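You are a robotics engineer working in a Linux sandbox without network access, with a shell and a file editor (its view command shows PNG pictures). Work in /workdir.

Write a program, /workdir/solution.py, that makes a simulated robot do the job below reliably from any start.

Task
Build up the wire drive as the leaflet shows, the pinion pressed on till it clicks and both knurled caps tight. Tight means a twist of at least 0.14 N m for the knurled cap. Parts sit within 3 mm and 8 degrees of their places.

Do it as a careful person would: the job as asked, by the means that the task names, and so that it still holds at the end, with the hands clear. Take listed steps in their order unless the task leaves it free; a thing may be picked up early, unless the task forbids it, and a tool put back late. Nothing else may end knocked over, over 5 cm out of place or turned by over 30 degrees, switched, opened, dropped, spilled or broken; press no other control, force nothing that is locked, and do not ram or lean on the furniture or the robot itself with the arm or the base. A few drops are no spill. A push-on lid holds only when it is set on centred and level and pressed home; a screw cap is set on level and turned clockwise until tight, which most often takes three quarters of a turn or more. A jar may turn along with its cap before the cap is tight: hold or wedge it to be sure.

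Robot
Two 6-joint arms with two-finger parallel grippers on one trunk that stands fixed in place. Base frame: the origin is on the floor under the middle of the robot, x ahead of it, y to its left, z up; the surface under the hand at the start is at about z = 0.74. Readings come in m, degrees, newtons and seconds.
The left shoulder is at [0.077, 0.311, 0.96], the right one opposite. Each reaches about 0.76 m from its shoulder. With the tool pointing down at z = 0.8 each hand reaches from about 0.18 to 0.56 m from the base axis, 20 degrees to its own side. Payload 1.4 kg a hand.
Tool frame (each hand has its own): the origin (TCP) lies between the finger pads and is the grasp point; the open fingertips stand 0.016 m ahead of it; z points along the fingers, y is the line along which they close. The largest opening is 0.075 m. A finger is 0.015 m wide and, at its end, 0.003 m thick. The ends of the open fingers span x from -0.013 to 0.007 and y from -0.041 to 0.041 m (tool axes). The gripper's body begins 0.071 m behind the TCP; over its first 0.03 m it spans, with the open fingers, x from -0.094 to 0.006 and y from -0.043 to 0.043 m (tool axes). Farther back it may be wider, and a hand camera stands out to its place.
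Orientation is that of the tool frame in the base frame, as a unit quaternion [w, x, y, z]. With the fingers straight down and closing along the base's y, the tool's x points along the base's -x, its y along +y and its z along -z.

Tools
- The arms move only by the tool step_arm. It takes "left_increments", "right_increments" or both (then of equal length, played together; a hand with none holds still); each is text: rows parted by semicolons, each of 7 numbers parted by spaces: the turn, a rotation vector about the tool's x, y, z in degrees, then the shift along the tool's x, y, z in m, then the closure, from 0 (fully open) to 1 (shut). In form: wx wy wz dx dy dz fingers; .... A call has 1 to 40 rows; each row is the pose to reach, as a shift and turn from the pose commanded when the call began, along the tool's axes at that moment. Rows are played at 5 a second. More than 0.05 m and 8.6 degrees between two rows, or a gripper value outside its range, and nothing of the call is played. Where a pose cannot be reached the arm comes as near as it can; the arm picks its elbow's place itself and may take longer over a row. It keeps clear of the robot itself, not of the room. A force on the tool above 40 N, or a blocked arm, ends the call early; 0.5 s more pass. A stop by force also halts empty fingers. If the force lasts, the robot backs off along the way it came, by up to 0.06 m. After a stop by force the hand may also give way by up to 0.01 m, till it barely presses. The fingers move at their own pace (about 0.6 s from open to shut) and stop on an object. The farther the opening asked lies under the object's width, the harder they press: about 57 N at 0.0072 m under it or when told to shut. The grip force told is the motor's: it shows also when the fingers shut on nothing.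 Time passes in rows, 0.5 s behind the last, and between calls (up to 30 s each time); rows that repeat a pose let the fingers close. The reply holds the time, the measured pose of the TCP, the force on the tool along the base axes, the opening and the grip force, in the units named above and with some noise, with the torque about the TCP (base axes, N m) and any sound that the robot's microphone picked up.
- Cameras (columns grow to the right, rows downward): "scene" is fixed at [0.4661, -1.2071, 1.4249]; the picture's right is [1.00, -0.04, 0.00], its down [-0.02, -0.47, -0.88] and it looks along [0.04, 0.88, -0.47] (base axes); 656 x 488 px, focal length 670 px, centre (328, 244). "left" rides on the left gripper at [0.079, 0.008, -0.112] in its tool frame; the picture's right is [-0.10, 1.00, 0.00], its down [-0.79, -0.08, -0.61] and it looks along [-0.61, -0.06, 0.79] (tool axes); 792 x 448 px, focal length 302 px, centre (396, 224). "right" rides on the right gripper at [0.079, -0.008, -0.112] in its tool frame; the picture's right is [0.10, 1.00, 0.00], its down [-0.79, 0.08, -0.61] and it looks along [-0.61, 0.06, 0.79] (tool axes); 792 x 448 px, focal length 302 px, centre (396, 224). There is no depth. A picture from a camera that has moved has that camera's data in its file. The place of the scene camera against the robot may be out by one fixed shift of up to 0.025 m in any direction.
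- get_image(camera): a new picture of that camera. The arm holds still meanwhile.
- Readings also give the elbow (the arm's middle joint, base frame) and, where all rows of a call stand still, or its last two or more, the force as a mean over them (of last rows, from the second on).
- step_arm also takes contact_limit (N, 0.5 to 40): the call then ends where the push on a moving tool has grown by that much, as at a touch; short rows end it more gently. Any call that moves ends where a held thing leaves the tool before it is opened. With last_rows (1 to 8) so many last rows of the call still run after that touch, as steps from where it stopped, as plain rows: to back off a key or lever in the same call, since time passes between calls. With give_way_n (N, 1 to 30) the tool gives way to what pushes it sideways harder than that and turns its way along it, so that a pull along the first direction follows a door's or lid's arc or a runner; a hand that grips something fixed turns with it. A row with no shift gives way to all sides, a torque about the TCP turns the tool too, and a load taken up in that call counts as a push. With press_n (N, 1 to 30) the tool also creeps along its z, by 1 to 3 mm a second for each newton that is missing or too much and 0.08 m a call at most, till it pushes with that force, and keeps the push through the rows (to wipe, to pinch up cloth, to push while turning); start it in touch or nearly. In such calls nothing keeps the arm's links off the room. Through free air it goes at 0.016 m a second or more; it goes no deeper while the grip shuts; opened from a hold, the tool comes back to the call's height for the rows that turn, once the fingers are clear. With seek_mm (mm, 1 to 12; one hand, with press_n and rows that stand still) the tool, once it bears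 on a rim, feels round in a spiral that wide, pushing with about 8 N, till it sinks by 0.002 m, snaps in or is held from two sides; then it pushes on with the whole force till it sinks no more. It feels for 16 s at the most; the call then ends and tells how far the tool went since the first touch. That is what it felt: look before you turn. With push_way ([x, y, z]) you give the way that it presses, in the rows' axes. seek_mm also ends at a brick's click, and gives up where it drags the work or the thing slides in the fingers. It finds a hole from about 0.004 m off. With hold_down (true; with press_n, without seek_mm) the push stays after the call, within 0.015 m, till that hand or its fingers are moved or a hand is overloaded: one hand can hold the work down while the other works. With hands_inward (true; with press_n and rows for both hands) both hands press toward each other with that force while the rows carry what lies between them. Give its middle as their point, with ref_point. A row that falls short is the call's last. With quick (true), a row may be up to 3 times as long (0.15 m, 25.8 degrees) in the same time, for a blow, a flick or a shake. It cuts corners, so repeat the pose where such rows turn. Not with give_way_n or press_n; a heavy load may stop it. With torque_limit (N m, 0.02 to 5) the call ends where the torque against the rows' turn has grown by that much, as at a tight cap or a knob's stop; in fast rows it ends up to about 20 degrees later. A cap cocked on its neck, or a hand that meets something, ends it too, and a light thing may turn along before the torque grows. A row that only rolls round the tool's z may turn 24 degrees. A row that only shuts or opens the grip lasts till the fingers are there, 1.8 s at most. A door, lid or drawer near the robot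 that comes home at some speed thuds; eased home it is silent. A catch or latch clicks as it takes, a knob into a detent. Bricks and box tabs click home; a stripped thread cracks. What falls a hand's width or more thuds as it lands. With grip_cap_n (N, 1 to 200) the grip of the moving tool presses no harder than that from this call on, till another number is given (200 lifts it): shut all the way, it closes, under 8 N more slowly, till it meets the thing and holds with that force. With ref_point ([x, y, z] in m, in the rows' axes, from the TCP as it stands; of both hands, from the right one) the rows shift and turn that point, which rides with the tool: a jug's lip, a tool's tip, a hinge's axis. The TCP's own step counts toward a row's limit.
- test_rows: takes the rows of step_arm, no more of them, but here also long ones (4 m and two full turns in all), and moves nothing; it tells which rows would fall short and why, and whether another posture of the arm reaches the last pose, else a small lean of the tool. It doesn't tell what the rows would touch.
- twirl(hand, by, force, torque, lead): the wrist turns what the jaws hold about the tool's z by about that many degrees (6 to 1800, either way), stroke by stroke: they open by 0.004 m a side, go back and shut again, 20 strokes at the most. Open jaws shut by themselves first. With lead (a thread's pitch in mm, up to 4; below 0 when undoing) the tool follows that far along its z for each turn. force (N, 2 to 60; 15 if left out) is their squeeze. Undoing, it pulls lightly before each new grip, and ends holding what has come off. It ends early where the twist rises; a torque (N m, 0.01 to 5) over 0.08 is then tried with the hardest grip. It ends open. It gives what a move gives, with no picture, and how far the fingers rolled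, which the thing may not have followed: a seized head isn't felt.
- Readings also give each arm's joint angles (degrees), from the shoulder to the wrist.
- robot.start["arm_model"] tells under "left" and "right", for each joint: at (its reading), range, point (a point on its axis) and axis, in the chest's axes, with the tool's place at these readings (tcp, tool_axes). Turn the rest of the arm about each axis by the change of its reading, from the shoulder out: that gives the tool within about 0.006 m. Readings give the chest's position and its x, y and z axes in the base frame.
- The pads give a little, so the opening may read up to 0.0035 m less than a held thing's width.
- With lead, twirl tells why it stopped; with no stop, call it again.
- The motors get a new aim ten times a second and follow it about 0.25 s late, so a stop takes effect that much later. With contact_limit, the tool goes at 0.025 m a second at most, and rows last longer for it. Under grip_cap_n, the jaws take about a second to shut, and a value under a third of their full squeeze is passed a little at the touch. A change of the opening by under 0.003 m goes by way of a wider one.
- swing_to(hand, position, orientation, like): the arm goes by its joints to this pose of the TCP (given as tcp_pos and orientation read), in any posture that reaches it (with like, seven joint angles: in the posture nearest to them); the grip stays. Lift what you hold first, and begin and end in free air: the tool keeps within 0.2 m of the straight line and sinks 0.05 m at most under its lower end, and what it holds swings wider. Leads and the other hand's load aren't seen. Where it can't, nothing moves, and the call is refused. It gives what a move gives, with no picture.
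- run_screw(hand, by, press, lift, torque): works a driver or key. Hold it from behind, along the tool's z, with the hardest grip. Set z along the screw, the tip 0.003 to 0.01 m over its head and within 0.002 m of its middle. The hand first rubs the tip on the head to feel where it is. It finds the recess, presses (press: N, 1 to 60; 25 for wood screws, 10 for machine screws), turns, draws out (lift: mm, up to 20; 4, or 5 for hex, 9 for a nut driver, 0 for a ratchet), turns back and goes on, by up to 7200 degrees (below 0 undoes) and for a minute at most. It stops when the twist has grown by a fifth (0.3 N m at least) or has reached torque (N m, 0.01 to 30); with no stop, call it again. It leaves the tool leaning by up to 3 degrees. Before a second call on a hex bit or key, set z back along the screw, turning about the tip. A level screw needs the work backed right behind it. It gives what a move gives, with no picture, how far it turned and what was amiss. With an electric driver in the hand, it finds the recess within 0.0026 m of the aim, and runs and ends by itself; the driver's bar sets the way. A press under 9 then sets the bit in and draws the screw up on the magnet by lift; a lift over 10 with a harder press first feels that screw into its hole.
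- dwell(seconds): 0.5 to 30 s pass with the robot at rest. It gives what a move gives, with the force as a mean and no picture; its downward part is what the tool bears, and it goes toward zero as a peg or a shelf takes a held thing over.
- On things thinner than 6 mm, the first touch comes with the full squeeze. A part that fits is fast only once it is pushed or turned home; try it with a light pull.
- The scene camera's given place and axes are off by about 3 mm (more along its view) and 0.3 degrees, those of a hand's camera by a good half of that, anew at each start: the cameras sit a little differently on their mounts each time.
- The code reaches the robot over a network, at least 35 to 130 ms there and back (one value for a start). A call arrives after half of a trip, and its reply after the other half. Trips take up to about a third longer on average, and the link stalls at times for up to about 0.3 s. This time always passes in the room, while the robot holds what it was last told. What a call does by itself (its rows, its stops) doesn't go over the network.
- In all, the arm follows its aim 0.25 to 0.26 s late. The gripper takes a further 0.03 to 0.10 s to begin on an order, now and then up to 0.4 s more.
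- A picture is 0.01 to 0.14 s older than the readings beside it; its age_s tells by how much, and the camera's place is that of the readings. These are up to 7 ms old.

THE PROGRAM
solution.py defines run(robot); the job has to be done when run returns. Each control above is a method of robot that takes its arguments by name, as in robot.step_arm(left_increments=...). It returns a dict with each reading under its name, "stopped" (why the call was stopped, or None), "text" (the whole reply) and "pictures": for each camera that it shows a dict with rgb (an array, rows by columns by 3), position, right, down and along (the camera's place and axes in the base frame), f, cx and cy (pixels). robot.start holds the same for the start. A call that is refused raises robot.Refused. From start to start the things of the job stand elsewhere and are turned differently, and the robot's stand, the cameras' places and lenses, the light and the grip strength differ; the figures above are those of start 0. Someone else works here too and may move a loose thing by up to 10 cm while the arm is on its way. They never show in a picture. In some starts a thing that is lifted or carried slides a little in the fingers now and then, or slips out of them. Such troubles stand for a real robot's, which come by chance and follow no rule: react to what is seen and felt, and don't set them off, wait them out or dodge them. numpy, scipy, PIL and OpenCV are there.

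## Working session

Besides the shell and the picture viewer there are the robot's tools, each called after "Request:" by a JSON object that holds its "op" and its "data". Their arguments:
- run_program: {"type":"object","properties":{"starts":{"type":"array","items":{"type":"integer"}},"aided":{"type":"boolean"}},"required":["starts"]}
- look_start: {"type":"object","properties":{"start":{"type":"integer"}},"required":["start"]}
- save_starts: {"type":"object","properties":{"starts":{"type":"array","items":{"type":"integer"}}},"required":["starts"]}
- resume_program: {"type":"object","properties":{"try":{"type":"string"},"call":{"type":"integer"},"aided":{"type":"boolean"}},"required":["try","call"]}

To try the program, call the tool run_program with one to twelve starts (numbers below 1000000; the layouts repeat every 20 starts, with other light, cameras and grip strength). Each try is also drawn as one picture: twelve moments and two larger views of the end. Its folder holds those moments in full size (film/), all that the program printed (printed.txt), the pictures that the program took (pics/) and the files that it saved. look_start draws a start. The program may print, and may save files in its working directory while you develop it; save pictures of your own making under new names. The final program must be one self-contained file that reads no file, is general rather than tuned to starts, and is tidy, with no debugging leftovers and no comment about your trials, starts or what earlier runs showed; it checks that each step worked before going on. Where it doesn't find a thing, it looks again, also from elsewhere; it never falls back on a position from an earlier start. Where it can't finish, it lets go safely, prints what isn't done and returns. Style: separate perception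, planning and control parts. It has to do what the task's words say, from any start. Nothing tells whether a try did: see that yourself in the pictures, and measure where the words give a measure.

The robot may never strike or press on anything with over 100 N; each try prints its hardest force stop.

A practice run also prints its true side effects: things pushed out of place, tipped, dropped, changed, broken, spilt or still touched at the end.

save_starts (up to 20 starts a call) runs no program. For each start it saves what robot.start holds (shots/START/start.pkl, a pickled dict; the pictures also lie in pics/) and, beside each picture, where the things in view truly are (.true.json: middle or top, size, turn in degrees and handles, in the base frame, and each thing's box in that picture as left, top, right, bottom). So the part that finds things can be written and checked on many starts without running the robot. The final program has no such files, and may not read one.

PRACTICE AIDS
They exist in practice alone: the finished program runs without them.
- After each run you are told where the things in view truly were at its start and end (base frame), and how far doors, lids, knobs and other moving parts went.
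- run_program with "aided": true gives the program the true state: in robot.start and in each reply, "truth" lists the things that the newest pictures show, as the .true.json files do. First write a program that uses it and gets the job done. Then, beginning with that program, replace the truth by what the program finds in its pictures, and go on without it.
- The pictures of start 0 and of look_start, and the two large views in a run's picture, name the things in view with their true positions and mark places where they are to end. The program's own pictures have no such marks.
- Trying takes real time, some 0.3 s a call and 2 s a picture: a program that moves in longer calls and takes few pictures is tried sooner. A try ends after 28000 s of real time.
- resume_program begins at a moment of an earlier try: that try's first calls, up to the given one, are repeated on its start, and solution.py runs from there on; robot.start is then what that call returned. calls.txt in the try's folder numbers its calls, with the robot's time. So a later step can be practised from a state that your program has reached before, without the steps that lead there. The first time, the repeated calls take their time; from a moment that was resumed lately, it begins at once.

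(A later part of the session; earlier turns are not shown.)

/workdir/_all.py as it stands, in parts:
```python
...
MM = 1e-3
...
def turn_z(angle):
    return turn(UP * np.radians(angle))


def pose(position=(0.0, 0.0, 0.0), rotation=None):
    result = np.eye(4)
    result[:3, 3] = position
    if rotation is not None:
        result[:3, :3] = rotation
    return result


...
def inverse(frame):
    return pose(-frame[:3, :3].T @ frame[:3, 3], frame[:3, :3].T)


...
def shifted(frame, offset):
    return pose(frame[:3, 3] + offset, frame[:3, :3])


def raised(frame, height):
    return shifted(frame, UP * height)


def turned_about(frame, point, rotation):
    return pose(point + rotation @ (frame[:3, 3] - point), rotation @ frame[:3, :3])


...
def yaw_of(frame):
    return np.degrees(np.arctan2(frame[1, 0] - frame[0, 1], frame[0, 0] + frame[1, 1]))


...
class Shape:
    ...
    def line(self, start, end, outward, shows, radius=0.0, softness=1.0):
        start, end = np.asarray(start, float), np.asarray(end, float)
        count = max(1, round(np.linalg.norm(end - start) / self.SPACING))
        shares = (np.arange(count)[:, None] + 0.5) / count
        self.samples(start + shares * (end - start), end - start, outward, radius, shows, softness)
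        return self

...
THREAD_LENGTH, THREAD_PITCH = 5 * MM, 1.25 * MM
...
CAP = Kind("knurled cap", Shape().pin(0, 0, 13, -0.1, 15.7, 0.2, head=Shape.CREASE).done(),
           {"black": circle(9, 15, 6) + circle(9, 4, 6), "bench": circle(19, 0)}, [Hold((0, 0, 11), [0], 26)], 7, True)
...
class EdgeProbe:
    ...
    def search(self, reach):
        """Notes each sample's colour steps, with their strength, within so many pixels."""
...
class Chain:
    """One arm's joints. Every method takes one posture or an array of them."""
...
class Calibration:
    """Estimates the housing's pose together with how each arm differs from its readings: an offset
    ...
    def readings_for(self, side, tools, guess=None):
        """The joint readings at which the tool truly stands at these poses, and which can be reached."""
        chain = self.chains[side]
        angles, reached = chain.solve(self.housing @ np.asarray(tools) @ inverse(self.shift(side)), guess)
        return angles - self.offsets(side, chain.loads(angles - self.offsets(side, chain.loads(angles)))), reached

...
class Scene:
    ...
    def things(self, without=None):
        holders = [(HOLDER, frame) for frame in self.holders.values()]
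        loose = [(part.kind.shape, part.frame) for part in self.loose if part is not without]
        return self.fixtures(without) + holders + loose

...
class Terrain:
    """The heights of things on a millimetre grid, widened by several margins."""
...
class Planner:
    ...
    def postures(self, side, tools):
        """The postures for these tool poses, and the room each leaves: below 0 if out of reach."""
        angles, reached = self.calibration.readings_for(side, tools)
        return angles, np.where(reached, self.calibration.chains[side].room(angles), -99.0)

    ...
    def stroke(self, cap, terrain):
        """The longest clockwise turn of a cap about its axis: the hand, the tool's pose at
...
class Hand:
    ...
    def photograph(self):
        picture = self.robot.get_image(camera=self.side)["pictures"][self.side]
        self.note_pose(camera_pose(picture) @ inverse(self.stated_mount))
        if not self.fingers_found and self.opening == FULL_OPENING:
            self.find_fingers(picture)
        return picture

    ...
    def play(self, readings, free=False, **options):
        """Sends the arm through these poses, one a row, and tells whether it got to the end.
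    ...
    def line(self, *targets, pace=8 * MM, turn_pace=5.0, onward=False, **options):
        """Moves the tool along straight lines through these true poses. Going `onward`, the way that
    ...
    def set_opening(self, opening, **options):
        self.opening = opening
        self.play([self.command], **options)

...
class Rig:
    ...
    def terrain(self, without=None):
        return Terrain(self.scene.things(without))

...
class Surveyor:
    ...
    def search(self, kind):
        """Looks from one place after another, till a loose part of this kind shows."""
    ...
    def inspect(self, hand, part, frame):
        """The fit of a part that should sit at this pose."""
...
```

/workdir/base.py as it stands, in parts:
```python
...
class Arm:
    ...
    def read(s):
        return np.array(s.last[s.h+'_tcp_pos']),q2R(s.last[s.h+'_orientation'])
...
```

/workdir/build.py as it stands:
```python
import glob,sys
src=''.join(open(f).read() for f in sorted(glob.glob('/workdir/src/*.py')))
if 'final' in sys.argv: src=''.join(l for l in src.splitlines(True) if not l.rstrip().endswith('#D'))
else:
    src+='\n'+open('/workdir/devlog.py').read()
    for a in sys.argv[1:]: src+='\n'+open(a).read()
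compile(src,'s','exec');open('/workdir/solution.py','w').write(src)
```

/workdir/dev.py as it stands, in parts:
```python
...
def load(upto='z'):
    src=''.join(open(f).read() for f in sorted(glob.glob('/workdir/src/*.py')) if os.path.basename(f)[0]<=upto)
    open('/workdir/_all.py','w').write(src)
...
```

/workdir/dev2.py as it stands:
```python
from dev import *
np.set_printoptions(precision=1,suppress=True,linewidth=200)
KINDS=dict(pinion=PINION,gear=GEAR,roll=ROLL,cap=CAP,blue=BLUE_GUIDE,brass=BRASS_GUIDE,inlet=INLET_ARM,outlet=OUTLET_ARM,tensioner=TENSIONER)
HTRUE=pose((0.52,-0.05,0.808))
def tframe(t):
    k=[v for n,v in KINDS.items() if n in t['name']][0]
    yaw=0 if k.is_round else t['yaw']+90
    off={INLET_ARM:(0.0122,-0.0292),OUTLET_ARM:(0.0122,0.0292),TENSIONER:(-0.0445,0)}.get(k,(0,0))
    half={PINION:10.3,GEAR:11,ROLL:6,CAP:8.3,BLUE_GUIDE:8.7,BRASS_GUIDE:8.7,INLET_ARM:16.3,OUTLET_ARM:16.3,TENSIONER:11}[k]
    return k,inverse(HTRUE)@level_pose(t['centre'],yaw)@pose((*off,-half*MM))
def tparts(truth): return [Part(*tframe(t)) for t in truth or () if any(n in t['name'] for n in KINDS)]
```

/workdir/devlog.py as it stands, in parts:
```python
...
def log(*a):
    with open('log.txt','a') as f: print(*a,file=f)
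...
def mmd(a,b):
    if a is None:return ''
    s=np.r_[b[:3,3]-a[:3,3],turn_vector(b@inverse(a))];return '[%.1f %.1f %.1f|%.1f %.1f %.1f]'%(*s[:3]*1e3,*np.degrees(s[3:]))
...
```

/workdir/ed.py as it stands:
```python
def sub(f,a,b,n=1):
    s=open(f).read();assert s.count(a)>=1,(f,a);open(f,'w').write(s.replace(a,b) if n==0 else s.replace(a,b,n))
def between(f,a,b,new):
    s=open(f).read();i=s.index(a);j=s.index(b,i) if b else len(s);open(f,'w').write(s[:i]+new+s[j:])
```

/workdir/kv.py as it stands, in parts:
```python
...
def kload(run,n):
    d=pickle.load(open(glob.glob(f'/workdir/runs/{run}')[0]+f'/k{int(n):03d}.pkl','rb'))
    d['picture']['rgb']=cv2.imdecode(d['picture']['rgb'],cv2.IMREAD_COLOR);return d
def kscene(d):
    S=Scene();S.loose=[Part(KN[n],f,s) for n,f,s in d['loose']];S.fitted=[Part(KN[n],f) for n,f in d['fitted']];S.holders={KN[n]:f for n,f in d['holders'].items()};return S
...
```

```bash
cd /workdir && cat > t22.py <<'E'
import re,glob,numpy as np
np.set_printoptions(precision=1,suppress=True,linewidth=200)
for f in sorted(glob.glob('runs/0[12]*/log.txt')):
    L=open(f).read().split('\n');i=0
    for i,l in enumerate(L):
        if l.startswith('STROKE'):
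            fw,bk,cl,gp=[],[],[],[]
            for m in L[i+1:]:
                if m.startswith(('STEP','TROUBLE','END','STROKE')):break
                r=re.search(r'rows (\d+) (.*) miss \[(.*?)\].*gap ([\d.]+)',m)
                if not r: continue
                v=np.array(r[3].split(),float)
                if 'torque_limit' in r[2] and 'stopped' not in m: fw.append(v)
                elif 'grip_cap' in r[2]: cl.append(v);gp.append(float(r[4]))
                elif int(r[1])>15 and cl: bk.append(v)
            if fw and bk: print(f[5:-8],l[:17],len(fw),'fw',np.mean(fw,0),np.abs(fw).max(0),'bk',np.mean(bk,0),np.abs(bk).max(0),'gap',min(gp))
E
python t22.py; cat > t23.py <<'E'
from kv import *
import sys
run=sys.argv[1];start=pickle.load(open(f'runs/{run}/start.pkl','rb'))
C=Calibration({s:Chain(start,s) for s in('right','left')})
for n in sys.argv[2:]:
    d=kload(run,n);C.__dict__.update(d['cal']);S=kscene(d);P=Planner(C);cap=[p for p in S.fitted if p.kind is CAP][-1]
    seat=pose(np.r_[cap.frame[:2,3],22.6*MM])
    side,st,sweep=P.stroke(seat,Terrain(S.things(cap)));print(side,sweep,'tilt',np.degrees(np.arccos(-st[2,2])))
    q=P.postures(side,[turned_about(st,seat[:3,3],turn_z(-a)) for a in range(0,sweep+1,12)])[0];print(np.degrees(q))
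E
awk '/^STROKE/{f=1} f&&/pic /{print $2; f=0}' runs/027_start4/log.txt | head -2 | xargs python t23.py 027_start4
```

```text
018_start0 STROKE right 138  10 fw [-0.1  0.5  0.3] [1.7 1.6 1.8] bk [ 0.4 -0.3  1.3] [2.  5.2 1.8] gap 24.8
018_start0 STROKE right 162  8 fw [-0.5 -0.1 -0.6] [0.9 1.  2.2] bk [ 0.5 -0.8  0.7] [1.2 4.3 1.7] gap 24.7
018_start3 STROKE right 132  11 fw [ 0.4  0.5 -0. ] [0.9 1.1 1.7] bk [ 0.9 -1.2 -0.1] [3.6 8.4 5.3] gap 24.9
018_start3 STROKE right 156  9 fw [ 0.2 -0.8 -0.3] [1.2 1.5 1.7] bk [ 0.2 -1.5  0.7] [1.  7.1 2.4] gap 24.6
018_start8 STROKE right 132  11 fw [0.9 0.9 0.9] [1.6 1.4 1.3] bk [ 0.8 -0.4  0.7] [4.5 6.3 3.8] gap 24.7
018_start8 STROKE right 162  9 fw [ 0.6  0.6 -0.1] [1.1 2.  2.3] bk [ 0.2 -0.1  0.6] [2. 3. 2.] gap 24.6
020_start17 STROKE right 132  10 fw [ 2.5 -0.1  0.3] [3.1 0.9 1.3] bk [0.6 0.2 0.7] [2.2 1.4 1.8] gap 24.7
020_start17 STROKE right 162  9 fw [ 0.3  0.2 -1.4] [0.9 1.6 2.4] bk [ 0.8 -0.6  0.5] [1.2 4.1 1.4] gap 24.9
020_start2 STROKE right 120  12 fw [-1.3  1.   0.1] [2.8 1.3 1.1] bk [0.8 0.2 0.8] [1.7 3.7 5. ] gap 24.9
020_start2 STROKE right 150  11 fw [-2.7  0.1 -1.3] [4.  2.8 3.4] bk [-0.2 -0.2  0.5] [2.  4.3 2.5] gap 24.7
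027_start13 STROKE right 138  10 fw [-1.1  1.7 -0.5] [2.  2.3 1.7] bk [ 0.2 -0.4  1.6] [2.2 3.2 3.2] gap 24.9
027_start13 STROKE right 162  9 fw [-0.6  0.8 -1.5] [0.9 1.3 2.8] bk [ 0.5 -0.4  0.7] [2.  5.2 1.9] gap 24.8
027_start18 STROKE right 138  10 fw [-1.4  0.1  0.1] [3.4 1.  1.9] bk [ 0.5 -0.3  1.1] [4.9 4.4 3.9] gap 24.6
027_start18 STROKE right 162  9 fw [-1.5  0.1 -1.1] [1.7 1.2 3.2] bk [ 0.1 -0.6  0.2] [5.9 5.9 2.7] gap 24.8
027_start4 STROKE right 120  12 fw [-0.5 -0.8 -1.3] [3.  1.9 2.9] bk [-3.  -0.9 -0.6] [5.2 4.9 6.7] gap 24.7
027_start4 STROKE right 144  15 fw [ 2.9 -1.8  3.1] [ 7.9  2.9 10.6] bk [-4.3  0.1 -0.1] [9.2 2.9 4.9] gap 0.0
027_start4 STROKE right 144  15 fw [ 4.9 -1.9  6.3] [7.6 8.3 9.3] bk [ 0.2  1.1 -0.6] [3.1 2.4 3.4] gap 0.0
027_start4 STROKE right 144  15 fw [ 5.2 -2.1  6.8] [8.6 6.  9.2] bk [-0.4  0.5 -0.3] [4.1 2.  3.8] gap 0.0
027_start4 STROKE right 144  15 fw [ 5.1 -1.3  5.4] [8.7 6.4 8.3] bk [-0.5  0.5 -0.9] [2.5 2.6 3.3] gap 0.0
027_start4 STROKE right 144  13 fw [ 7.2 -0.6  7. ] [9.6 2.9 9.9] bk [ 0.5 -0.5  0. ] [5.4 9.5 7. ] gap 0.0
027_start4 STROKE right 144  15 fw [ 6.1 -0.8  5.9] [9.7 3.1 8.7] bk [ 0.3 -0.3 -0.2] [2.  2.3 2.9] gap 0.0
027_start4 STROKE right 144  15 fw [ 5.4 -1.   6.2] [7.9 4.4 8.7] bk [-0.7 -0.3 -0.7] [2.7 1.1 2.7] gap 0.0
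027_start4 STROKE right 144  15 fw [ 4.7 -1.7  6.3] [8.9 6.  9.2] bk [-0.   0.6 -0. ] [5.1 2.4 3.6] gap 0.0
027_start4 STROKE right 144  1 fw [ 6.8 -4.5  9.5] [6.8 4.5 9.5] bk [ 2.1 -1.   1.2] [5.3 6.6 4.9] gap 0.0
right 120 tilt 35.0
[[ 25.   62.8  40.7  64.6  59.8 -61.8]
 [ 25.7  55.1  56.   50.2  64.  -48. ]
 [ 26.8  50.5  65.2  40.2  69.7 -35. ]
 [ 28.1  47.6  71.2  33.4  76.4 -23. ]
 [ 29.6  45.9  74.5  29.5  83.8 -11.5]
 [ 31.1  45.4  75.6  28.2  91.6  -0.3]
 [ 32.7  45.9  74.5  29.6  99.3  10.9]
 [ 34.2  47.5  71.2  33.7 106.7  22.5]
 [ 35.5  50.5  65.2  40.6 113.4  34.7]
 [ 36.6  55.1  55.9  50.8 118.9  47.7]
 [ 37.3  62.8  40.5  65.4 123.1  61.6]]
right 144 tilt 29.999999999999993
[[ 19.8  61.9  40.6  74.2  62.2 -75.6]
 [ 20.2  54.8  54.6  60.9  64.5 -61.8]
 [ 20.8  50.   63.9  50.7  68.2 -48.5]
 [ 21.7  46.7  70.5  43.   73.  -35.7]
 [ 22.7  44.4  74.9  37.5  78.7 -23.6]
 [ 23.9  43.1  77.5  34.2  85.  -11.8]
 [ 25.1  42.7  78.4  33.2  91.6  -0.3]
 [ 26.4  43.1  77.6  34.3  98.1  11.3]
 [ 27.6  44.3  75.1  37.6 104.4  23. ]
 [ 28.6  46.5  70.7  43.2 110.1  35.3]
 [ 29.5  49.8  64.2  51.  114.8  48.1]
 [ 30.1  54.6  54.9  61.3 118.4  61.5]
 [ 30.5  61.6  41.2  74.5 120.6  75.4]]
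```

```bash
cd /workdir && sed -n '656,682p;724,740p;1128,1200p' runs/027_start4/log.txt | cut -c1-220 | head -100; grep -n "STROKE\|HOOK" runs/027_start4/log.txt
```

```text
    r rows 1 {'grip_cap_n': 18} miss [ 0.3  6.9 10.1] F [-1.1 -1.  10.7] T [9. 4. 1.] gap 0.1 
    r rows 23 {'torque_limit': 0.22} miss [7.1 1.1 8.6] F [-1.8  0.7 12. ] T [7. 7. 3.] gap 0.1 
    r rows 1  miss [17.9  9.6 10.5] F [-1.5  2.3  8.9] T [-6.  4. -4.] gap 33.8 
    r rows 10  miss [ 5.6  0.7 -2.4] F [ 2.1  1.2 -1.3] T [2. 4. 2.] gap 33.8 
TROUBLE the cap is not tight call 385 t=856 cpu=172
STROKE right 144 call 385 t=856 cpu=173
    r rows 25  miss [ 4.9 -0.7  2.5] F [-1.6 -1.9  0.1] T [2. 0. 2.] gap 33.8 
  housing 0.80 337 [3.1 -0.1 1.9|-0.3 -0.1 0.2]
  pic 91 call 387 t=863 cpu=174
  inspect 0.73 0.75 88 [0.0 -0.0 -0.7|0.0 0.2 0.0] [-0.2 0.7 -1.1|0.0 0.6 0.1] TRUE [0.  0.  0.1] yaw -31 tilt 0
    r rows 8  miss [ 4.5 -2.9  9.5] F [-0.7 -2.8 14.3] T [-1. 20.  6.] gap 33.8 
    r rows 1 {'grip_cap_n': 18} miss [-2.  -3.4  9.2] F [-5.  -5.  11.4] T [-4. -4.  0.] gap 0.0 
    r rows 23 {'torque_limit': 0.22} miss [ 1.3 -8.3  5.9] F [-4.6 -3.8  4. ] T [ 0. -1.  3.] gap 0.0 
    r rows 1  miss [14.5 -0.4  9.3] F [-0.6 -0.6  7.7] T [-7.  4.  1.] gap 33.9 
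    r rows 23  miss [-2.3  1.1 -0.5] F [2.4 1.5 1.3] T [ 1.  4. -3.] gap 33.9 
    r rows 1 {'grip_cap_n': 18} miss [-1.6  5.1  9.2] F [-1.3 -0.6  9.7] T [ 6.  2. -1.] gap 0.0 
    r rows 23 {'torque_limit': 0.22} miss [ 5.1 -2.1  7.1] F [-0.5  1.6 10.9] T [4. 2. 2.] gap 0.0 
    r rows 1  miss [16.   5.9  9.1] F [1.6 2.1 8.6] T [-4.  6.  0.] gap 34.0 
    r rows 23  miss [ 0.9  1.4 -3.4] F [ 3.5  1.2 -0.5] T [1. 5. 0.] gap 33.9 
    r rows 1 {'grip_cap_n': 18} miss [2.5 5.1 9.3] F [-2.6 -0.7  7.8] T [ 2. -1. -2.] gap 0.2 
    r rows 23 {'torque_limit': 0.22} miss [ 5.3 -1.5  5.4] F [-1.5  0.   7.3] T [5. 3. 1.] gap 0.2 
    r rows 1  miss [18.2  5.7  9. ] F [-0.1  1.4  7.4] T [-3.  3.  0.] gap 33.8 
    r rows 23  miss [-0.7  1.  -3.4] F [3.3 1.  0. ] T [ 5.  7. -2.] gap 34.0 
    r rows 1 {'grip_cap_n': 18} miss [2.9 5.  9.7] F [-0.9  0.2  9.3] T [ 1. -2. -2.] gap 0.0 
    r rows 23 {'torque_limit': 0.22} miss [ 5.7 -1.6  5.9] F [0.7 1.4 8.4] T [4. 1. 3.] gap 0.0 
    r rows 1  miss [18.2  5.4  9.1] F [1.7 3.5 9.9] T [-3.  7.  3.] gap 33.9 
    r rows 23  miss [ 0.8  1.2 -1.1] F [-4.7 -0.1 -0.2] T [ 1. -5. -1.] gap 34.1 
    r rows 23 {'torque_limit': 0.22} miss [ 4.9 -1.6  6.2] F [-2.3 -0.3  8.4] T [3. 3. 4.] gap 0.0 
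    r rows 1  miss [16.4  6.9  9.1] F [1.4 2.5 8.7] T [-3.  7.  0.] gap 33.9 
    r rows 9  miss [ 2.8  0.7 -1.6] F [3.3 2.8 1.2] T [ 4. -1.  3.] gap 34.1 
TROUBLE the cap is not tight call 448 t=1078 cpu=176
STROKE right 144 call 448 t=1078 cpu=177
    r rows 25  miss [ 3.1 -0.9  1.9] F [-2.2 -1.2 -0.1] T [ 0.  1. -1.] gap 34.1 
  housing 0.81 339 [2.4 -0.4 1.9|-0.3 -0.1 0.2]
  pic 92 call 450 t=1085 cpu=177
  inspect 0.72 0.73 88 [0.1 0.1 -0.7|-0.0 0.1 0.0] [-0.1 0.6 -1.1|-0.1 0.4 -0.1] TRUE [0.  0.  0.1] yaw -29 tilt 0
    r rows 8  miss [ 5.  -2.1 10.1] F [ 3.2 -3.6 13.4] T [-3. 19.  7.] gap 34.1 
    r rows 1 {'grip_cap_n': 18} miss [-2.6 -2.2  9.4] F [-2.3 -3.1 11.6] T [-6. -2.  4.] gap 0.1 
    r rows 23 {'torque_limit': 0.22} miss [ 3.8 -6.   8.3] F [ 0.2  1.2 11.3] T [4. 3. 2.] gap 0.1 
    r rows 1  miss [15.6  1.6  9.3] F [0.  0.6 7.8] T [-2. 10.  0.] gap 33.8 
    r rows 23  miss [-1.1  2.   1.3] F [2.8 0.2 5.7] T [ 5. 17.  1.] gap 34.4 
    r rows 1 {'grip_cap_n': 18} miss [-1.5  5.3  9.1] F [-1.6 -0.5  8.6] T [ 1.  2. -3.] gap 0.0 
    r rows 23 {'torque_limit': 0.22} miss [ 3.5 -2.6  5.3] F [-0.8  0.5  9.5] T [ 2.  5. -2.] gap 0.0 
    r rows 1  miss [16.2  5.8  8.9] F [0.4 2.5 8.3] T [-3.  4. -1.] gap 33.9 
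    r rows 23  miss [-0.   0.1  0.6] F [3.9 1.1 1.1] T [ 4.  2. -2.] gap 33.6 
    r rows 1 {'grip_cap_n': 18} miss [-0.3  4.9  8.8] F [-2.9 -0.3  7.9] T [5. 1. 1.] gap 0.3 
    r rows 23 {'torque_limit': 0.22} miss [ 5.4 -2.2  7. ] F [ 0.4  2.  11.6] T [ 5. -1.  4.] gap 0.3 
    r rows 1  miss [15.9  5.   9.1] F [-0.1  3.   7.5] T [-6.  3. -3.] gap 33.5 
    r rows 23  miss [-1.4  0.9 -1.6] F [ 3.5  1.3 -0.8] T [5. 4. 0.] gap 34.0 
    r rows 1 {'grip_cap_n': 18} miss [0.  5.5 8.8] F [-0.1 -0.1 10.6] T [ 2. -2.  2.] gap 0.0 
    r rows 23 {'torque_limit': 0.22} miss [ 6.8 -0.8  8.5] F [-3.5 -1.7  6.4] T [ 3. -1.  5.] gap 0.0 
    r rows 1  miss [16.   6.2  9.1] F [0.9 1.4 6.4] T [-3.  0.  0.] gap 33.4 
    r rows 9  miss [ 2.3 -0.2 -2.9] F [ 2.   2.1 -1. ] T [ 1.  0. -1.] gap 33.8 
TROUBLE the cap is not tight call 834 t=2418 cpu=196
STROKE right 144 call 834 t=2418 cpu=197
    r rows 26  miss [ 2.1 -0.4  1.4] F [ 1.8 -0.2 -0.2] T [-9.  3.  5.] gap 33.8 
  housing 0.81 334 [-0.2 -0.9 1.0|-0.2 0.0 0.2]
  pic 98 call 836 t=2425 cpu=198
  inspect 0.71 0.74 87 [0.1 -0.2 -0.5|0.1 0.3 0.0] [-0.1 -0.1 -0.4|0.7 1.3 -0.0] TRUE [0.  0.  0.1] yaw -52 tilt 0
    r rows 8  miss [ 3.7 -2.6  9.8] F [ 0.9 -3.9 11.1] T [-1. 14. 11.] gap 33.8 
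    r rows 1 {'grip_cap_n': 18} miss [-1.4 -1.9  9.7] F [-1.6 -4.6 10.6] T [ 3.  3. -1.] gap 0.0 
    r rows 23 {'torque_limit': 0.22} miss [ 6.8 -4.5  9.5] F [ 0.9  1.6 10.6] T [ 0. -4.  4.] gap 0.0 
    r rows 1  miss [16.5  2.7 10.2] F [ 0.8 -0.4  3.8] T [-7.  1.  1.] gap 33.8 
    r rows 23  miss [-5.3 -1.1  1.9] F [2.2 0.2 1.5] T [-1. -5. -3.] gap 34.3 
    r rows 1 {'grip_cap_n': 18} miss [-1.9 -0.   0.1] F [-2.6  0.1  1.9] T [-1.  1.  3.] gap 25.1 
    r rows 23 {'torque_limit': 0.22} miss [ 3.9 -6.6 -3.2] F [-6.  -0.7 -6.6] T [  9.   2. -13.] gap 25.4 stopped in row 3 (right hand): the torque grew by the amount asked; the commanded pose is now the measured one
    r rows 1  miss [1.2 0.3 1.7] F [ 1.8  0.7 -0.9] T [0. 2. 2.] gap 34.0 
    r rows 1  miss [0.9 1.1 8. ] F [ 0.5 -0.2  1.3] T [ 0.  2. -4.] gap 34.0 
    r rows 1 {'grip_cap_n': 40} miss [-2.   0.8  2.6] F [-4.4 -0.9  0.7] T [2. 2. 1.] gap 24.5 
    r rows 8  miss [-2.4  2.7  5.3] F [ 0.6 -2.9  9.5] T [ 1.  8. 52.] gap 24.7 
    r rows 1  miss [0.6 1.1 1.3] F [-0.7 -0.3  0.8] T [-1.  1.  3.] gap 33.4 
    r rows 6  miss [ 3.6  1.  -2. ] F [-0.6  0.4 -0.4] T [-2.  0. -2.] gap 33.4 
  housing 0.74 323 [-1.6 -1.9 1.3|-0.1 -0.4 -0.0]
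  pic 99 call 850 t=2454 cpu=199
  inspect 0.76 0.78 87 [0.2 -0.1 -0.3|-0.0 0.4 0.0] [0.0 -0.1 -0.3|-0.1 1.5 -0.3] TRUE [0.  0.  0.1] yaw -54 tilt 0
HOOK inlet pressure arm right [ 117.9 -116.4  -68. ] [-18.5 -57.1   0. ] call 850 t=2454 cpu=208
    r rows 22  miss [4.7 1.9 4.9] F [-0.8  0.6  0.1] T [-3. -2.  3.] gap 1.3 
  housing 0.85 101 [2.6 -3.4 -0.3|0.2 -0.1 -0.3]
  pic 100 call 852 t=2469 cpu=209
    r rows 8  miss [2.1 1.1 2.7] F [3. 0. 1.] T [0. 4. 5.] gap 1.3 
  housing 0.88 86 [-1.1 2.7 3.6|0.2 0.1 -0.0]
  pic 101 call 854 t=2472 cpu=209
    r rows 31 {'contact_limit': 20} miss [5.1 1.7 1.3] F [ 2.6  0.3 -0.2] T [-3. -2. -1.] gap 1.3 
    r rows 7  miss [ 2.8  2.  -2. ] F [-1.8  0.2 -1.7] T [-4.  1. -1.] gap 1.3 
STEP inlet pressure arm right hold 2 45 30 yaws -1 20 from [ 106.2 -163.6  -68. ] to [ -80. -100.  -68.] cost 35 call 856 t=2481 cpu=212
    r rows 16  miss [ 2.4  1.9 -1.7] F [ 2.6  0.3 -0.8] T [ 6. -3.  0.] gap 53.9 
  housing 0.76 311 [-0.2 0.5 -0.7|0.1 0.1 0.1]
  pic 102 call 858 t=2488 cpu=213
  new inlet pressure arm 0.57 [  98.8 -138.5  -68. ] -8 ['inlet pressure arm']
TROUBLE the part is no longer where it was call 858 t=2488 cpu=214
HOOK inlet pressure arm right [  98.8 -138.5  -68. ] [-46.  -38.6   0. ] call 858 t=2488 cpu=250
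    r rows 17  miss [ 0.4  0.5 -0.8] F [ 0.  -0.1 -0.5] T [-3.  2. -3.] gap 0.0 
  housing 0.83 127 [0.1 -2.9 -0.5|0.3 -0.7 -0.3]
  pic 103 call 860 t=2522 cpu=251
    r rows 8  miss [-0.1  1.2  3.2] F [-2.9 -0.4 -0.2] T [ 0. -2.  2.] gap 0.0 
  housing 0.87 122 [0.4 0.9 -3.0|0.4 -1.0 0.2]
  pic 104 call 862 t=2525 cpu=251
    r rows 34 {'contact_limit': 20} miss [6.5 3.7 6.2] F [0.9 0.7 1.7] T [ 9. -2. -1.] gap 0.0 
    r rows 8  miss [ 1.8  0.3 -1.6] F [ 2.6  0.8 -1.1] T [ 0.  3. -1.] gap 0.0 
STEP inlet pressure arm right hold 2 45 35 yaws -8 20 from [  64.9 -168.2  -68. ] to [ -80. -100.  -68.] cost 36 call 864 t=2535 cpu=254
467:STROKE right 120 call 229 t=431 cpu=157
593:STROKE right 144 call 321 t=640 cpu=170
661:STROKE right 144 call 385 t=856 cpu=173
728:STROKE right 144 call 448 t=1078 cpu=177
795:STROKE right 144 call 511 t=1301 cpu=180
862:STROKE right 144 call 574 t=1525 cpu=183
937:STROKE right 144 call 645 t=1745 cpu=187
1004:STROKE right 144 call 708 t=1969 cpu=191
1071:STROKE right 144 call 771 t=2193 cpu=195
1138:STROKE right 144 call 834 t=2418 cpu=197
1159:HOOK inlet pressure arm right [ 117.9 -116.4  -68. ] [-18.5 -57.1   0. ] call 850 t=2454 cpu=208
1174:HOOK inlet pressure arm right [  98.8 -138.5  -68. ] [-46.  -38.6   0. ] call 858 t=2488 cpu=250
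```

```bash
cd /workdir && sed -n '325,334p;388,397p' runs/027_start4/calls.txt | cut -c1-150; cp solution.py /tmp/sol_keep.py; cat > solution.py <<'E'
import numpy as np
from PIL import Image
def run(robot):
    for k in range(2):
        r=robot.get_image(camera='right');Image.fromarray(r['pictures']['right']['rgb']).save('r%d.png'%k);print(r['right_tcp_pos'],r['right_force'],r['right_finger_gap'])
        if k==0:
            r=robot.dwell(seconds=1);print(r['right_tcp_pos'])
            r=robot.step_arm(right_increments='0 0 0 0 0 0 1',grip_cap_n=18);print(r['text'])
E
```

```text
325 654.0 s step_arm
326 655.4 s step_arm
327 660.6 s step_arm
328 661.4 s step_arm
329 666.6 s step_arm
330 668.0 s step_arm
331 673.2 s step_arm
332 674.2 s step_arm
333 679.5 s step_arm
334 682.1 s step_arm
388 866.3 s step_arm
389 869.5 s step_arm
390 874.8 s step_arm
391 875.8 s step_arm
392 881.0 s step_arm
393 883.6 s step_arm
394 888.8 s step_arm
395 889.8 s step_arm
396 895.0 s step_arm
397 897.4 s step_arm
```

Request:
{"op": "resume_program", "data": {"try": "027_start4", "call": 392, "aided": true}}

```text
start 4: the program crashed; ended at 871 s after 1 calls; force stops 3, the hardest at 48 N; side effects: none; picture: runs/028_start4/film.png
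truly, at the start (base frame, m): brass wire guide middle [0.49, -0.235, 0.766], turned -90.0 degrees; blue wire guide middle [0.49, -0.295, 0.766], turned -90.0 degrees; drive gear middle [0.494, 0.217, 0.751], turned -115.0 degrees; feed roll middle [0.563, 0.148, 0.746], turned -97.0 degrees; inlet pressure arm middle [0.627, -0.138, 0.756], turned -92.0 degrees; tensioner middle [0.458, -0.414, 0.751], turned -177.0 degrees; drive gear middle [0.439, 0.284, 0.751], turned -82.0 degrees; feed roll middle [0.666, 0.159, 0.746], turned -78.0 degrees; outlet pressure arm middle [0.576, -0.292, 0.756], turned -74.0 degrees; tensioner middle [0.612, -0.421, 0.751], turned -179.0 degrees; motor pinion middle [0.417, 0.144, 0.75], turned -121.0 degrees; knurled cap middle [0.5, 0.28, 0.748], turned -105.0 degrees; knurled cap middle [0.572, 0.287, 0.748], turned -112.0 degrees
truly, at the end (base frame, m): brass wire guide middle [0.539, -0.05, 0.817], turned -90.0 degrees; blue wire guide middle [0.539, 0.042, 0.817], turned -89.0 degrees; drive gear middle [0.52, -0.018, 0.819], turned -145.0 degrees; feed roll middle [0.52, -0.018, 0.823], turned -128.0 degrees; inlet pressure arm middle [0.627, -0.138, 0.756], turned -92.0 degrees; tensioner middle [0.458, -0.414, 0.751], turned -177.0 degrees; drive gear middle [0.52, -0.082, 0.819], turned -127.0 degrees; feed roll middle [0.52, -0.081, 0.823], turned -129.0 degrees; outlet pressure arm middle [0.576, -0.292, 0.756], turned -74.0 degrees; tensioner middle [0.612, -0.421, 0.751], turned -179.0 degrees; motor pinion middle [0.506, -0.05, 0.819], turned -140.0 degrees; knurled cap middle [0.52, -0.082, 0.843], turned 38.0 degrees; knurled cap middle [0.52, -0.018, 0.839], turned -152.0 degrees; leaflet middle [0.806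, -0.128, 0.873], turned -89.0 degrees
Traceback (most recent call last):
  File "solution.py", line 5, in run
    r=robot.get_image(camera='right');Image.fromarray(r['pictures']['right']['rgb']).save('r%d.png'%k);print(r['right_tcp_pos'],r['right_force'],r['right_finger_gap'])
                                                                                                             ~^^^^^^^^^^^^^^^^^
KeyError: 'right_tcp_pos'
```

```bash
cd /workdir && cp /tmp/sol_keep.py solution.py; ls runs/027_start4/film runs/028_start4; 
```

```text
runs/027_start4/film:
00_0s.png
01_120s.png
02_172s.png
03_274s.png
04_428s.png
05_602s.png
06_931s.png
07_1211s.png
08_1493s.png
09_1850s.png
10_2168s.png
11_2637s.png

runs/028_start4:
calls.txt
film
film.png
pics
printed.txt
r0.png
solution.py
```

View /workdir/runs/027_start4/film.png

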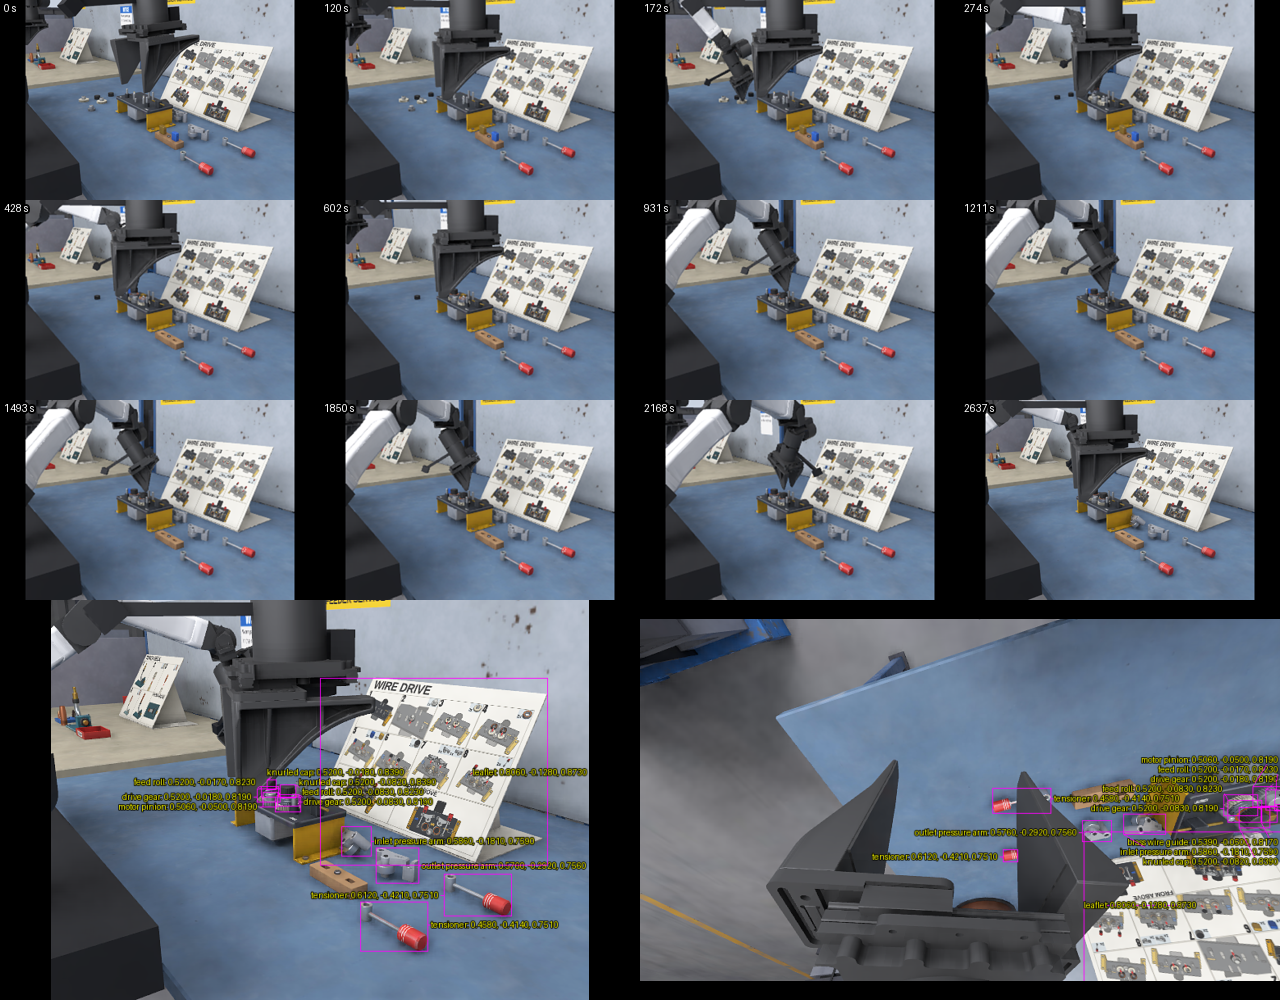

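```bash
cd /workdir && grep -n "pic .* call 32[0-3] " runs/027_start4/log.txt; cat > exp_cap2.py <<'E'
def experiment(job,hand):
    F=job.fitter;rig=job.rig;seat=pose(np.array([0,-32,22.6])*MM)
    cap=[p for p in job.scene.fitted if p.kind is CAP][-1]
    side,start,sweep=job.planner.stroke(seat,rig.terrain(cap));opening=34*MM;log('STROKE',side,sweep,yaw_of(start))
    height=5*MM
    def wind(angle, **options):
        now = -yaw_of(hand.tool @ inverse(start))
        angles = np.linspace(now, angle, 2 + int(abs(angle - now) / 6.5))[1:]
        tools = [turned_about(raised(start, height - 0.5 * MM), seat[:3, 3], turn_z(-a)) for a in angles]
        hand.line(*tools, pace=4 * MM, **{"turn_pace": 7, **options});return tools[-1]
    for k in range(5):
        T=wind(0,free=True);log('BACK',mmd(T,hand.tool))
        for j in range(3):
            hand.play([hand.command]);log('  WAIT',mmd(T,hand.tool))
        c=hand.correction;job.surveyor.inspect(hand,cap,raised(seat,height));log('  SEEN',mmd(T,hand.tool));hand.correction=c
        hand.set_opening(0.0,grip_cap_n=18);log('SHUT',mmd(T,hand.tool),hand.gap)
        T=wind(sweep,torque_limit=0.22);log('FWD',mmd(T,hand.tool));height-=THREAD_PITCH*sweep/360
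        hand.set_opening(opening);log('OPEN',mmd(T,hand.tool))
E

```

```text
591:  pic 89 call 321 t=640 cpu=169
```

```bash
cd /workdir && sed -n '593,597p' runs/027_start4/log.txt | cut -c1-100; python res.py 027_start4 90 exp_cap2.py
```

```text
STROKE right 144 call 321 t=640 cpu=170
    l rows 24  miss [1.8 0.8 1.3] F [0.  1.5 0.7] T [ 4. -2. -1.] gap 41.6 
    r rows 21  miss [1.9 0.1 1.9] F [ 1.3  0.  -0.2] T [-3. -2. -1.] gap 34.0 
  housing 0.81 339 [0.8 1.0 0.0|-0.4 0.2 0.4]
  pic 90 call 324 t=651 cpu=171
resume 027_start4 call 324
```

Request:
{"op": "resume_program", "data": {"try": "027_start4", "call": 324, "aided": true}}

```text
start 4: the program ran to its end; ended at 734 s after 41 calls; force stops 1, the hardest at 47 N; side effects: drive cap is still touched; picture: runs/029_start4/film.png
truly, at the start (base frame, m): brass wire guide middle [0.49, -0.235, 0.766], turned -90.0 degrees; blue wire guide middle [0.49, -0.295, 0.766], turned -90.0 degrees; drive gear middle [0.494, 0.217, 0.751], turned -115.0 degrees; feed roll middle [0.563, 0.148, 0.746], turned -97.0 degrees; inlet pressure arm middle [0.627, -0.138, 0.756], turned -92.0 degrees; tensioner middle [0.458, -0.414, 0.751], turned -177.0 degrees; drive gear middle [0.439, 0.284, 0.751], turned -82.0 degrees; feed roll middle [0.666, 0.159, 0.746], turned -78.0 degrees; outlet pressure arm middle [0.576, -0.292, 0.756], turned -74.0 degrees; tensioner middle [0.612, -0.421, 0.751], turned -179.0 degrees; motor pinion middle [0.417, 0.144, 0.75], turned -121.0 degrees; knurled cap middle [0.5, 0.28, 0.748], turned -105.0 degrees; knurled cap middle [0.572, 0.287, 0.748], turned -112.0 degrees
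truly, at the end (base frame, m): brass wire guide middle [0.539, -0.05, 0.817], turned -90.0 degrees; blue wire guide middle [0.539, 0.042, 0.817], turned -89.0 degrees; drive gear middle [0.52, -0.018, 0.819], turned -145.0 degrees; feed roll middle [0.52, -0.018, 0.823], turned -128.0 degrees; inlet pressure arm middle [0.627, -0.138, 0.756], turned -92.0 degrees; tensioner middle [0.458, -0.414, 0.751], turned -177.0 degrees; drive gear middle [0.52, -0.082, 0.819], turned -127.0 degrees; feed roll middle [0.52, -0.081, 0.823], turned -119.0 degrees; outlet pressure arm middle [0.576, -0.292, 0.756], turned -74.0 degrees; tensioner middle [0.612, -0.421, 0.751], turned -179.0 degrees; motor pinion middle [0.506, -0.05, 0.819], turned -140.0 degrees; knurled cap middle [0.52, -0.082, 0.843], turned -99.0 degrees; knurled cap middle [0.52, -0.018, 0.839], turned -152.0 degrees; leaflet middle [0.806, -0.128, 0.873], turned -89.0 degrees
```

```bash
cd /workdir && cut -c1-200 runs/029_start4/log.txt | grep -v "rows 1  miss"
```

```text
STROKE right 144 96.0
    r rows 7  miss [21.2  7.  12.1] F [-2.3 -3.6  7.7] T [  5. -17.  -4.] gap 34.2 
BACK [20.9 6.2 13.3|2.0 -5.6 3.2]
  WAIT [10.2 4.1 4.1|1.1 -2.6 3.3]
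  WAIT [8.2 3.3 4.8|1.1 -2.1 3.2]
  WAIT [8.2 3.3 4.8|1.1 -2.1 3.2]
  housing 0.54 340 [5.2 0.8 1.4|0.8 0.0 -0.3]
  pic 1 call 330 t=657 cpu=2
  inspect 0.32 0.72 76 [1.2 0.1 -0.2|-0.0 0.1 -0.0] [6.0 3.5 2.0|-0.4 1.1 -0.1] TRUE [0.  0.  0.1] yaw -42 tilt 0
  SEEN [10.0 4.9 5.0|0.5 -2.0 3.6]
    r rows 1 {'grip_cap_n': 18} miss [2.8 3.  2.5] F [-2.8 -0.8 -0.2] T [5. 9. 2.] gap 25.2 
SHUT [6.2 3.9 4.6|0.9 -1.4 3.2] 0.0252
    r rows 24 {'torque_limit': 0.22} miss [-0.5 -0.3 -9. ] F [ 4.8 -1.5 -3.6] T [ 8. 14.  6.] gap 25.2 
FWD [-0.3 -0.2 -8.8|0.8 1.4 3.0]
OPEN [2.5 2.7 -1.4|0.8 -0.0 2.7]
    r rows 23  miss [ 1.   1.1 -1.5] F [ 3.6  1.4 -0.8] T [-5.  3. -2.] gap 34.1 
BACK [0.9 0.9 -2.0|0.3 0.6 2.2]
  WAIT [4.1 2.4 1.7|0.7 -0.2 2.2]
  WAIT [7.2 3.6 4.8|0.9 -1.2 2.2]
  WAIT [14.8 7.8 13.6|2.7 -3.3 2.3]
  housing 0.74 323 [5.4 2.2 0.9|-0.5 0.2 0.4]
  pic 2 call 338 t=674 cpu=3
  inspect 0.71 0.72 84 [-0.0 0.3 -0.8|-0.1 0.1 0.0] [-0.3 1.0 -1.3|-0.0 0.5 0.0] TRUE [ 0.   0.  -0.4] yaw 172 tilt 0
  SEEN [10.7 6.7 12.7|2.8 -3.4 2.2]
    r rows 1 {'grip_cap_n': 18} miss [ 5.6  7.6 13.1] F [ 1.3 -1.4 13.3] T [ 2. -2.  0.] gap 0.1 
SHUT [5.0 7.0 13.0|2.6 -0.8 2.3] 0.0001
    r rows 23 {'torque_limit': 0.22} miss [51.3 21.2 54.5] F [-3.  -2.1  9.5] T [ 3.  4. -2.] gap 0.4 stopped in row 6 (right hand): the force on the tool passed its limit at 47 N (the readings are fr
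FWD [48.0 14.9 64.1|-8.9 -18.6 122.7]
OPEN [43.2 8.9 51.4|-8.1 -15.5 122.4]
    r rows 24  miss [-0.8  3.3  0.8] F [ 3.2  1.4 13.9] T [ 3. 15. -7.] gap 33.9 
BACK [-0.8 3.2 1.1|1.5 0.4 -0.9]
  WAIT [5.7 5.8 8.3|2.5 -1.4 -0.9]
  WAIT [5.7 5.8 8.4|2.6 -1.5 -0.8]
  WAIT [5.7 5.8 8.4|2.6 -1.5 -0.8]
  housing 0.79 324 [-3.8 -2.8 -4.5|-1.0 0.8 0.4]
  pic 3 call 346 t=688 cpu=4
  inspect 0.71 0.69 86 [0.1 0.0 -0.1|0.1 -0.1 0.0] [0.0 0.1 -0.0|0.9 0.3 0.1] TRUE [0.  0.  0.1] yaw 170 tilt 0
  SEEN [10.4 9.3 12.6|3.1 -2.1 -0.9]
    r rows 1 {'grip_cap_n': 18} miss [-1.2  4.6  8. ] F [-0.2 -1.2 20.1] T [  6. -11.  -1.] gap 0.7 
SHUT [-1.4 6.2 9.0|3.0 0.5 -0.4] 0.0007
    r rows 23 {'torque_limit': 0.22} miss [  1.7 -10.8   5.5] F [-0.1  1.6 18.4] T [ 9. -8.  0.] gap 0.0 
FWD [1.3 -10.9 4.9|-4.0 -1.4 0.4]
OPEN [-3.0 -15.4 8.2|-5.4 -0.9 0.4]
    r rows 23  miss [2.2 5.5 0.7] F [ 0.5  2.5 10.5] T [ 4.  5. -7.] gap 33.8 
BACK [2.2 5.4 1.2|1.6 -0.8 0.3]
  WAIT [8.9 8.6 8.6|2.7 -2.6 0.2]
  WAIT [8.9 8.7 8.7|2.7 -2.6 0.2]
  WAIT [8.9 8.7 8.7|2.9 -2.6 0.3]
  housing 0.74 322 [-3.3 -5.1 -4.5|-1.0 0.8 0.2]
  pic 4 call 354 t=706 cpu=5
  inspect 0.70 0.73 88 [0.0 0.4 -0.2|-0.1 0.2 0.0] [-0.2 0.9 -0.6|-0.2 1.1 -0.1] TRUE [0.  0.  0.6] yaw 143 tilt 0
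  SEEN [13.0 14.1 13.4|3.4 -3.3 0.5]
    r rows 1 {'grip_cap_n': 18} miss [-2.1  6.8  8.4] F [ 0.3 -0.4 20.1] T [11. -8. -2.] gap 0.1 
SHUT [-1.1 8.7 9.5|3.4 -0.3 0.3] 0.0001
    r rows 23 {'torque_limit': 0.22} miss [  6.  -12.4   8.4] F [-1.   2.6 21.3] T [  4. -10.  -4.] gap 0.0 
FWD [5.6 -12.8 8.0|-4.4 -2.6 -0.1]
OPEN [-1.9 -19.3 9.1|-6.2 -0.7 -0.1]
    r rows 23  miss [-1.6  4.8 -2.6] F [ 4.5  4.4 10.6] T [ 5.  8. -6.] gap 33.7 
BACK [-1.6 4.8 -2.5|1.3 0.6 -0.0]
  WAIT [8.8 9.0 9.0|2.9 -2.4 0.1]
  WAIT [8.8 9.0 9.0|2.9 -2.4 0.1]
  WAIT [8.8 9.0 9.0|2.9 -2.4 0.1]
  housing 0.75 322 [-2.6 -5.5 -4.7|-1.1 0.8 0.1]
  pic 5 call 362 t=724 cpu=6
  inspect 0.70 0.70 89 [-0.1 0.7 0.2|-0.1 0.0 -0.0] [-0.3 1.1 -0.2|-0.4 0.3 0.2] TRUE [0.  0.  1.1] yaw 138 tilt 0
  SEEN [12.3 14.8 13.8|3.5 -3.0 0.4]
    r rows 1 {'grip_cap_n': 18} miss [-1.4  8.4  9.5] F [ 0.   1.2 20.9] T [ 16. -13.   3.] gap 0.0 
SHUT [-1.6 9.9 9.6|3.1 0.1 0.3] 0.0
    r rows 23 {'torque_limit': 0.22} miss [  6.5 -12.9   9.1] F [-0.1  3.3 21.7] T [  8. -11.   3.] gap 0.0 
FWD [6.0 -13.3 8.9|-4.6 -3.2 -0.2]
OPEN [0.0 -18.3 9.4|-6.5 -1.9 0.2]
END call 365 t=734 cpu=6
```

```bash
cd /workdir && cat > exp_cap2.py <<'E'
def experiment(job,hand):
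    F=job.fitter;rig=job.rig;seat=pose(np.array([0,-32,22.6])*MM)
    cap=[p for p in job.scene.fitted if p.kind is CAP][-1]
    side,start,sweep=job.planner.stroke(seat,rig.terrain(cap));opening=34*MM;log('STROKE',side,sweep,yaw_of(start))
    height=35*MM
    def wind(angle, **options):
        now = -yaw_of(hand.tool @ inverse(start))
        angles = np.linspace(now, angle, 2 + int(abs(angle - now) / 6.5))[1:]
        tools = [turned_about(raised(start, height - 0.5 * MM), seat[:3, 3], turn_z(-a)) for a in angles]
        hand.line(*tools, pace=4 * MM, **{"turn_pace": 7, **options});return tools[-1]
    def watch(T,n):
        q0=job.rig.calibration.readings_for(side,[inverse(hand.correction)@T],hand.angles)[0][0];log(np.degrees(q0));log(hand.text)
        for j in range(n):
            hand.photograph();log('  W %.2f'%_now[0],mmd(T,hand.tool),np.degrees(hand.angles-q0))
    for a,n in ((0,12),(70,5),(0,22),(144,12),(20,10)):
        T=wind(a,free=True);log('AT',a,mmd(T,hand.tool));watch(T,n)
E
python res.py 027_start4 90 exp_cap2.py
```

```text
resume 027_start4 call 324
```

Request:
{"op": "resume_program", "data": {"try": "027_start4", "call": 324, "aided": false}}

```text
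start 4: the program ran to its end; ended at 651 s after 1 calls; force stops 0; side effects: none; picture: runs/030_start4/film.png
truly, at the start (base frame, m): brass wire guide middle [0.49, -0.235, 0.766], turned -90.0 degrees; blue wire guide middle [0.49, -0.295, 0.766], turned -90.0 degrees; drive gear middle [0.494, 0.217, 0.751], turned -115.0 degrees; feed roll middle [0.563, 0.148, 0.746], turned -97.0 degrees; inlet pressure arm middle [0.627, -0.138, 0.756], turned -92.0 degrees; tensioner middle [0.458, -0.414, 0.751], turned -177.0 degrees; drive gear middle [0.439, 0.284, 0.751], turned -82.0 degrees; feed roll middle [0.666, 0.159, 0.746], turned -78.0 degrees; outlet pressure arm middle [0.576, -0.292, 0.756], turned -74.0 degrees; tensioner middle [0.612, -0.421, 0.751], turned -179.0 degrees; motor pinion middle [0.417, 0.144, 0.75], turned -121.0 degrees; knurled cap middle [0.5, 0.28, 0.748], turned -105.0 degrees; knurled cap middle [0.572, 0.287, 0.748], turned -112.0 degrees
truly, at the end (base frame, m): brass wire guide middle [0.539, -0.05, 0.817], turned -90.0 degrees; blue wire guide middle [0.539, 0.042, 0.817], turned -89.0 degrees; drive gear middle [0.52, -0.018, 0.819], turned -145.0 degrees; feed roll middle [0.52, -0.018, 0.823], turned -128.0 degrees; inlet pressure arm middle [0.627, -0.138, 0.756], turned -92.0 degrees; tensioner middle [0.458, -0.414, 0.751], turned -177.0 degrees; drive gear middle [0.52, -0.082, 0.819], turned -126.0 degrees; feed roll middle [0.519, -0.082, 0.823], turned -108.0 degrees; outlet pressure arm middle [0.576, -0.292, 0.756], turned -74.0 degrees; tensioner middle [0.612, -0.421, 0.751], turned -179.0 degrees; motor pinion middle [0.506, -0.05, 0.819], turned -140.0 degrees; knurled cap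 middle [0.522, -0.079, 0.844], turned -145.0 degrees; knurled cap middle [0.52, -0.018, 0.839], turned -152.0 degrees; leaflet middle [0.806, -0.128, 0.873], turned -89.0 degrees
68, in experiment
    T=wind(a,free=True);log('AT',a,mmd(T,hand.tool));watch(T,n)
  File "solution.py", line 1962, in wind
    hand.line(*tools, pace=4 * MM, **{"turn_pace": 7, **options});return tools[-1]
    ~~~~~~~~~^^^^^^^^^^^^^^^^^^^^^^^^^^^^^^^^^^^^^^^^^^^^^^^^^^^^
  File "solution.py", line 1415, in line
    raise Trouble("a pose is out of reach")
<run_path>.Trouble: a pose is out of reach
```

```bash
cd /workdir && cut -c1-260 runs/030_start4/log.txt | grep -v "^left_\|^chest"
```

```text
STROKE right 144 96.0
Traceback (most recent call last):
  File "solution.py", line 1920, in run
    try: return _run(Spy(robot))
                ~~~~^^^^^^^^^^^^
  File "solution.py", line 1951, in _run
    experiment(job,h)
    ~~~~~~~~~~^^^^^^^
  File "solution.py", line 1968, in experiment
    T=wind(a,free=True);log('AT',a,mmd(T,hand.tool));watch(T,n)
  File "solution.py", line 1962, in wind
    hand.line(*tools, pace=4 * MM, **{"turn_pace": 7, **options});return tools[-1]
    ~~~~~~~~~^^^^^^^^^^^^^^^^^^^^^^^^^^^^^^^^^^^^^^^^^^^^^^^^^^^^
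  File "solution.py", line 1415, in line
    raise Trouble("a pose is out of reach")
<run_path>.Trouble: a pose is out of reach

END call 325 t=0 cpu=1
```

```bash
cd /workdir && python - <<'E'
from ed import *
sub('exp_cap2.py',"    height=35*MM\n","""    height=35*MM
    for k in range(30):
        if np.degrees(job.planner.postures(side,[raised(start,height)])[0][0][2])>38 and job.planner.postures(side,[raised(start,height)])[1][0]>0: break
        start=shifted(start,(-0.9*MM,-0.4*MM,0));seat=shifted(seat,(-0.9*MM,-0.4*MM,0))
    log(k)
""")
E
python res.py 027_start4 90 exp_cap2.py
```

```text
resume 027_start4 call 324
```

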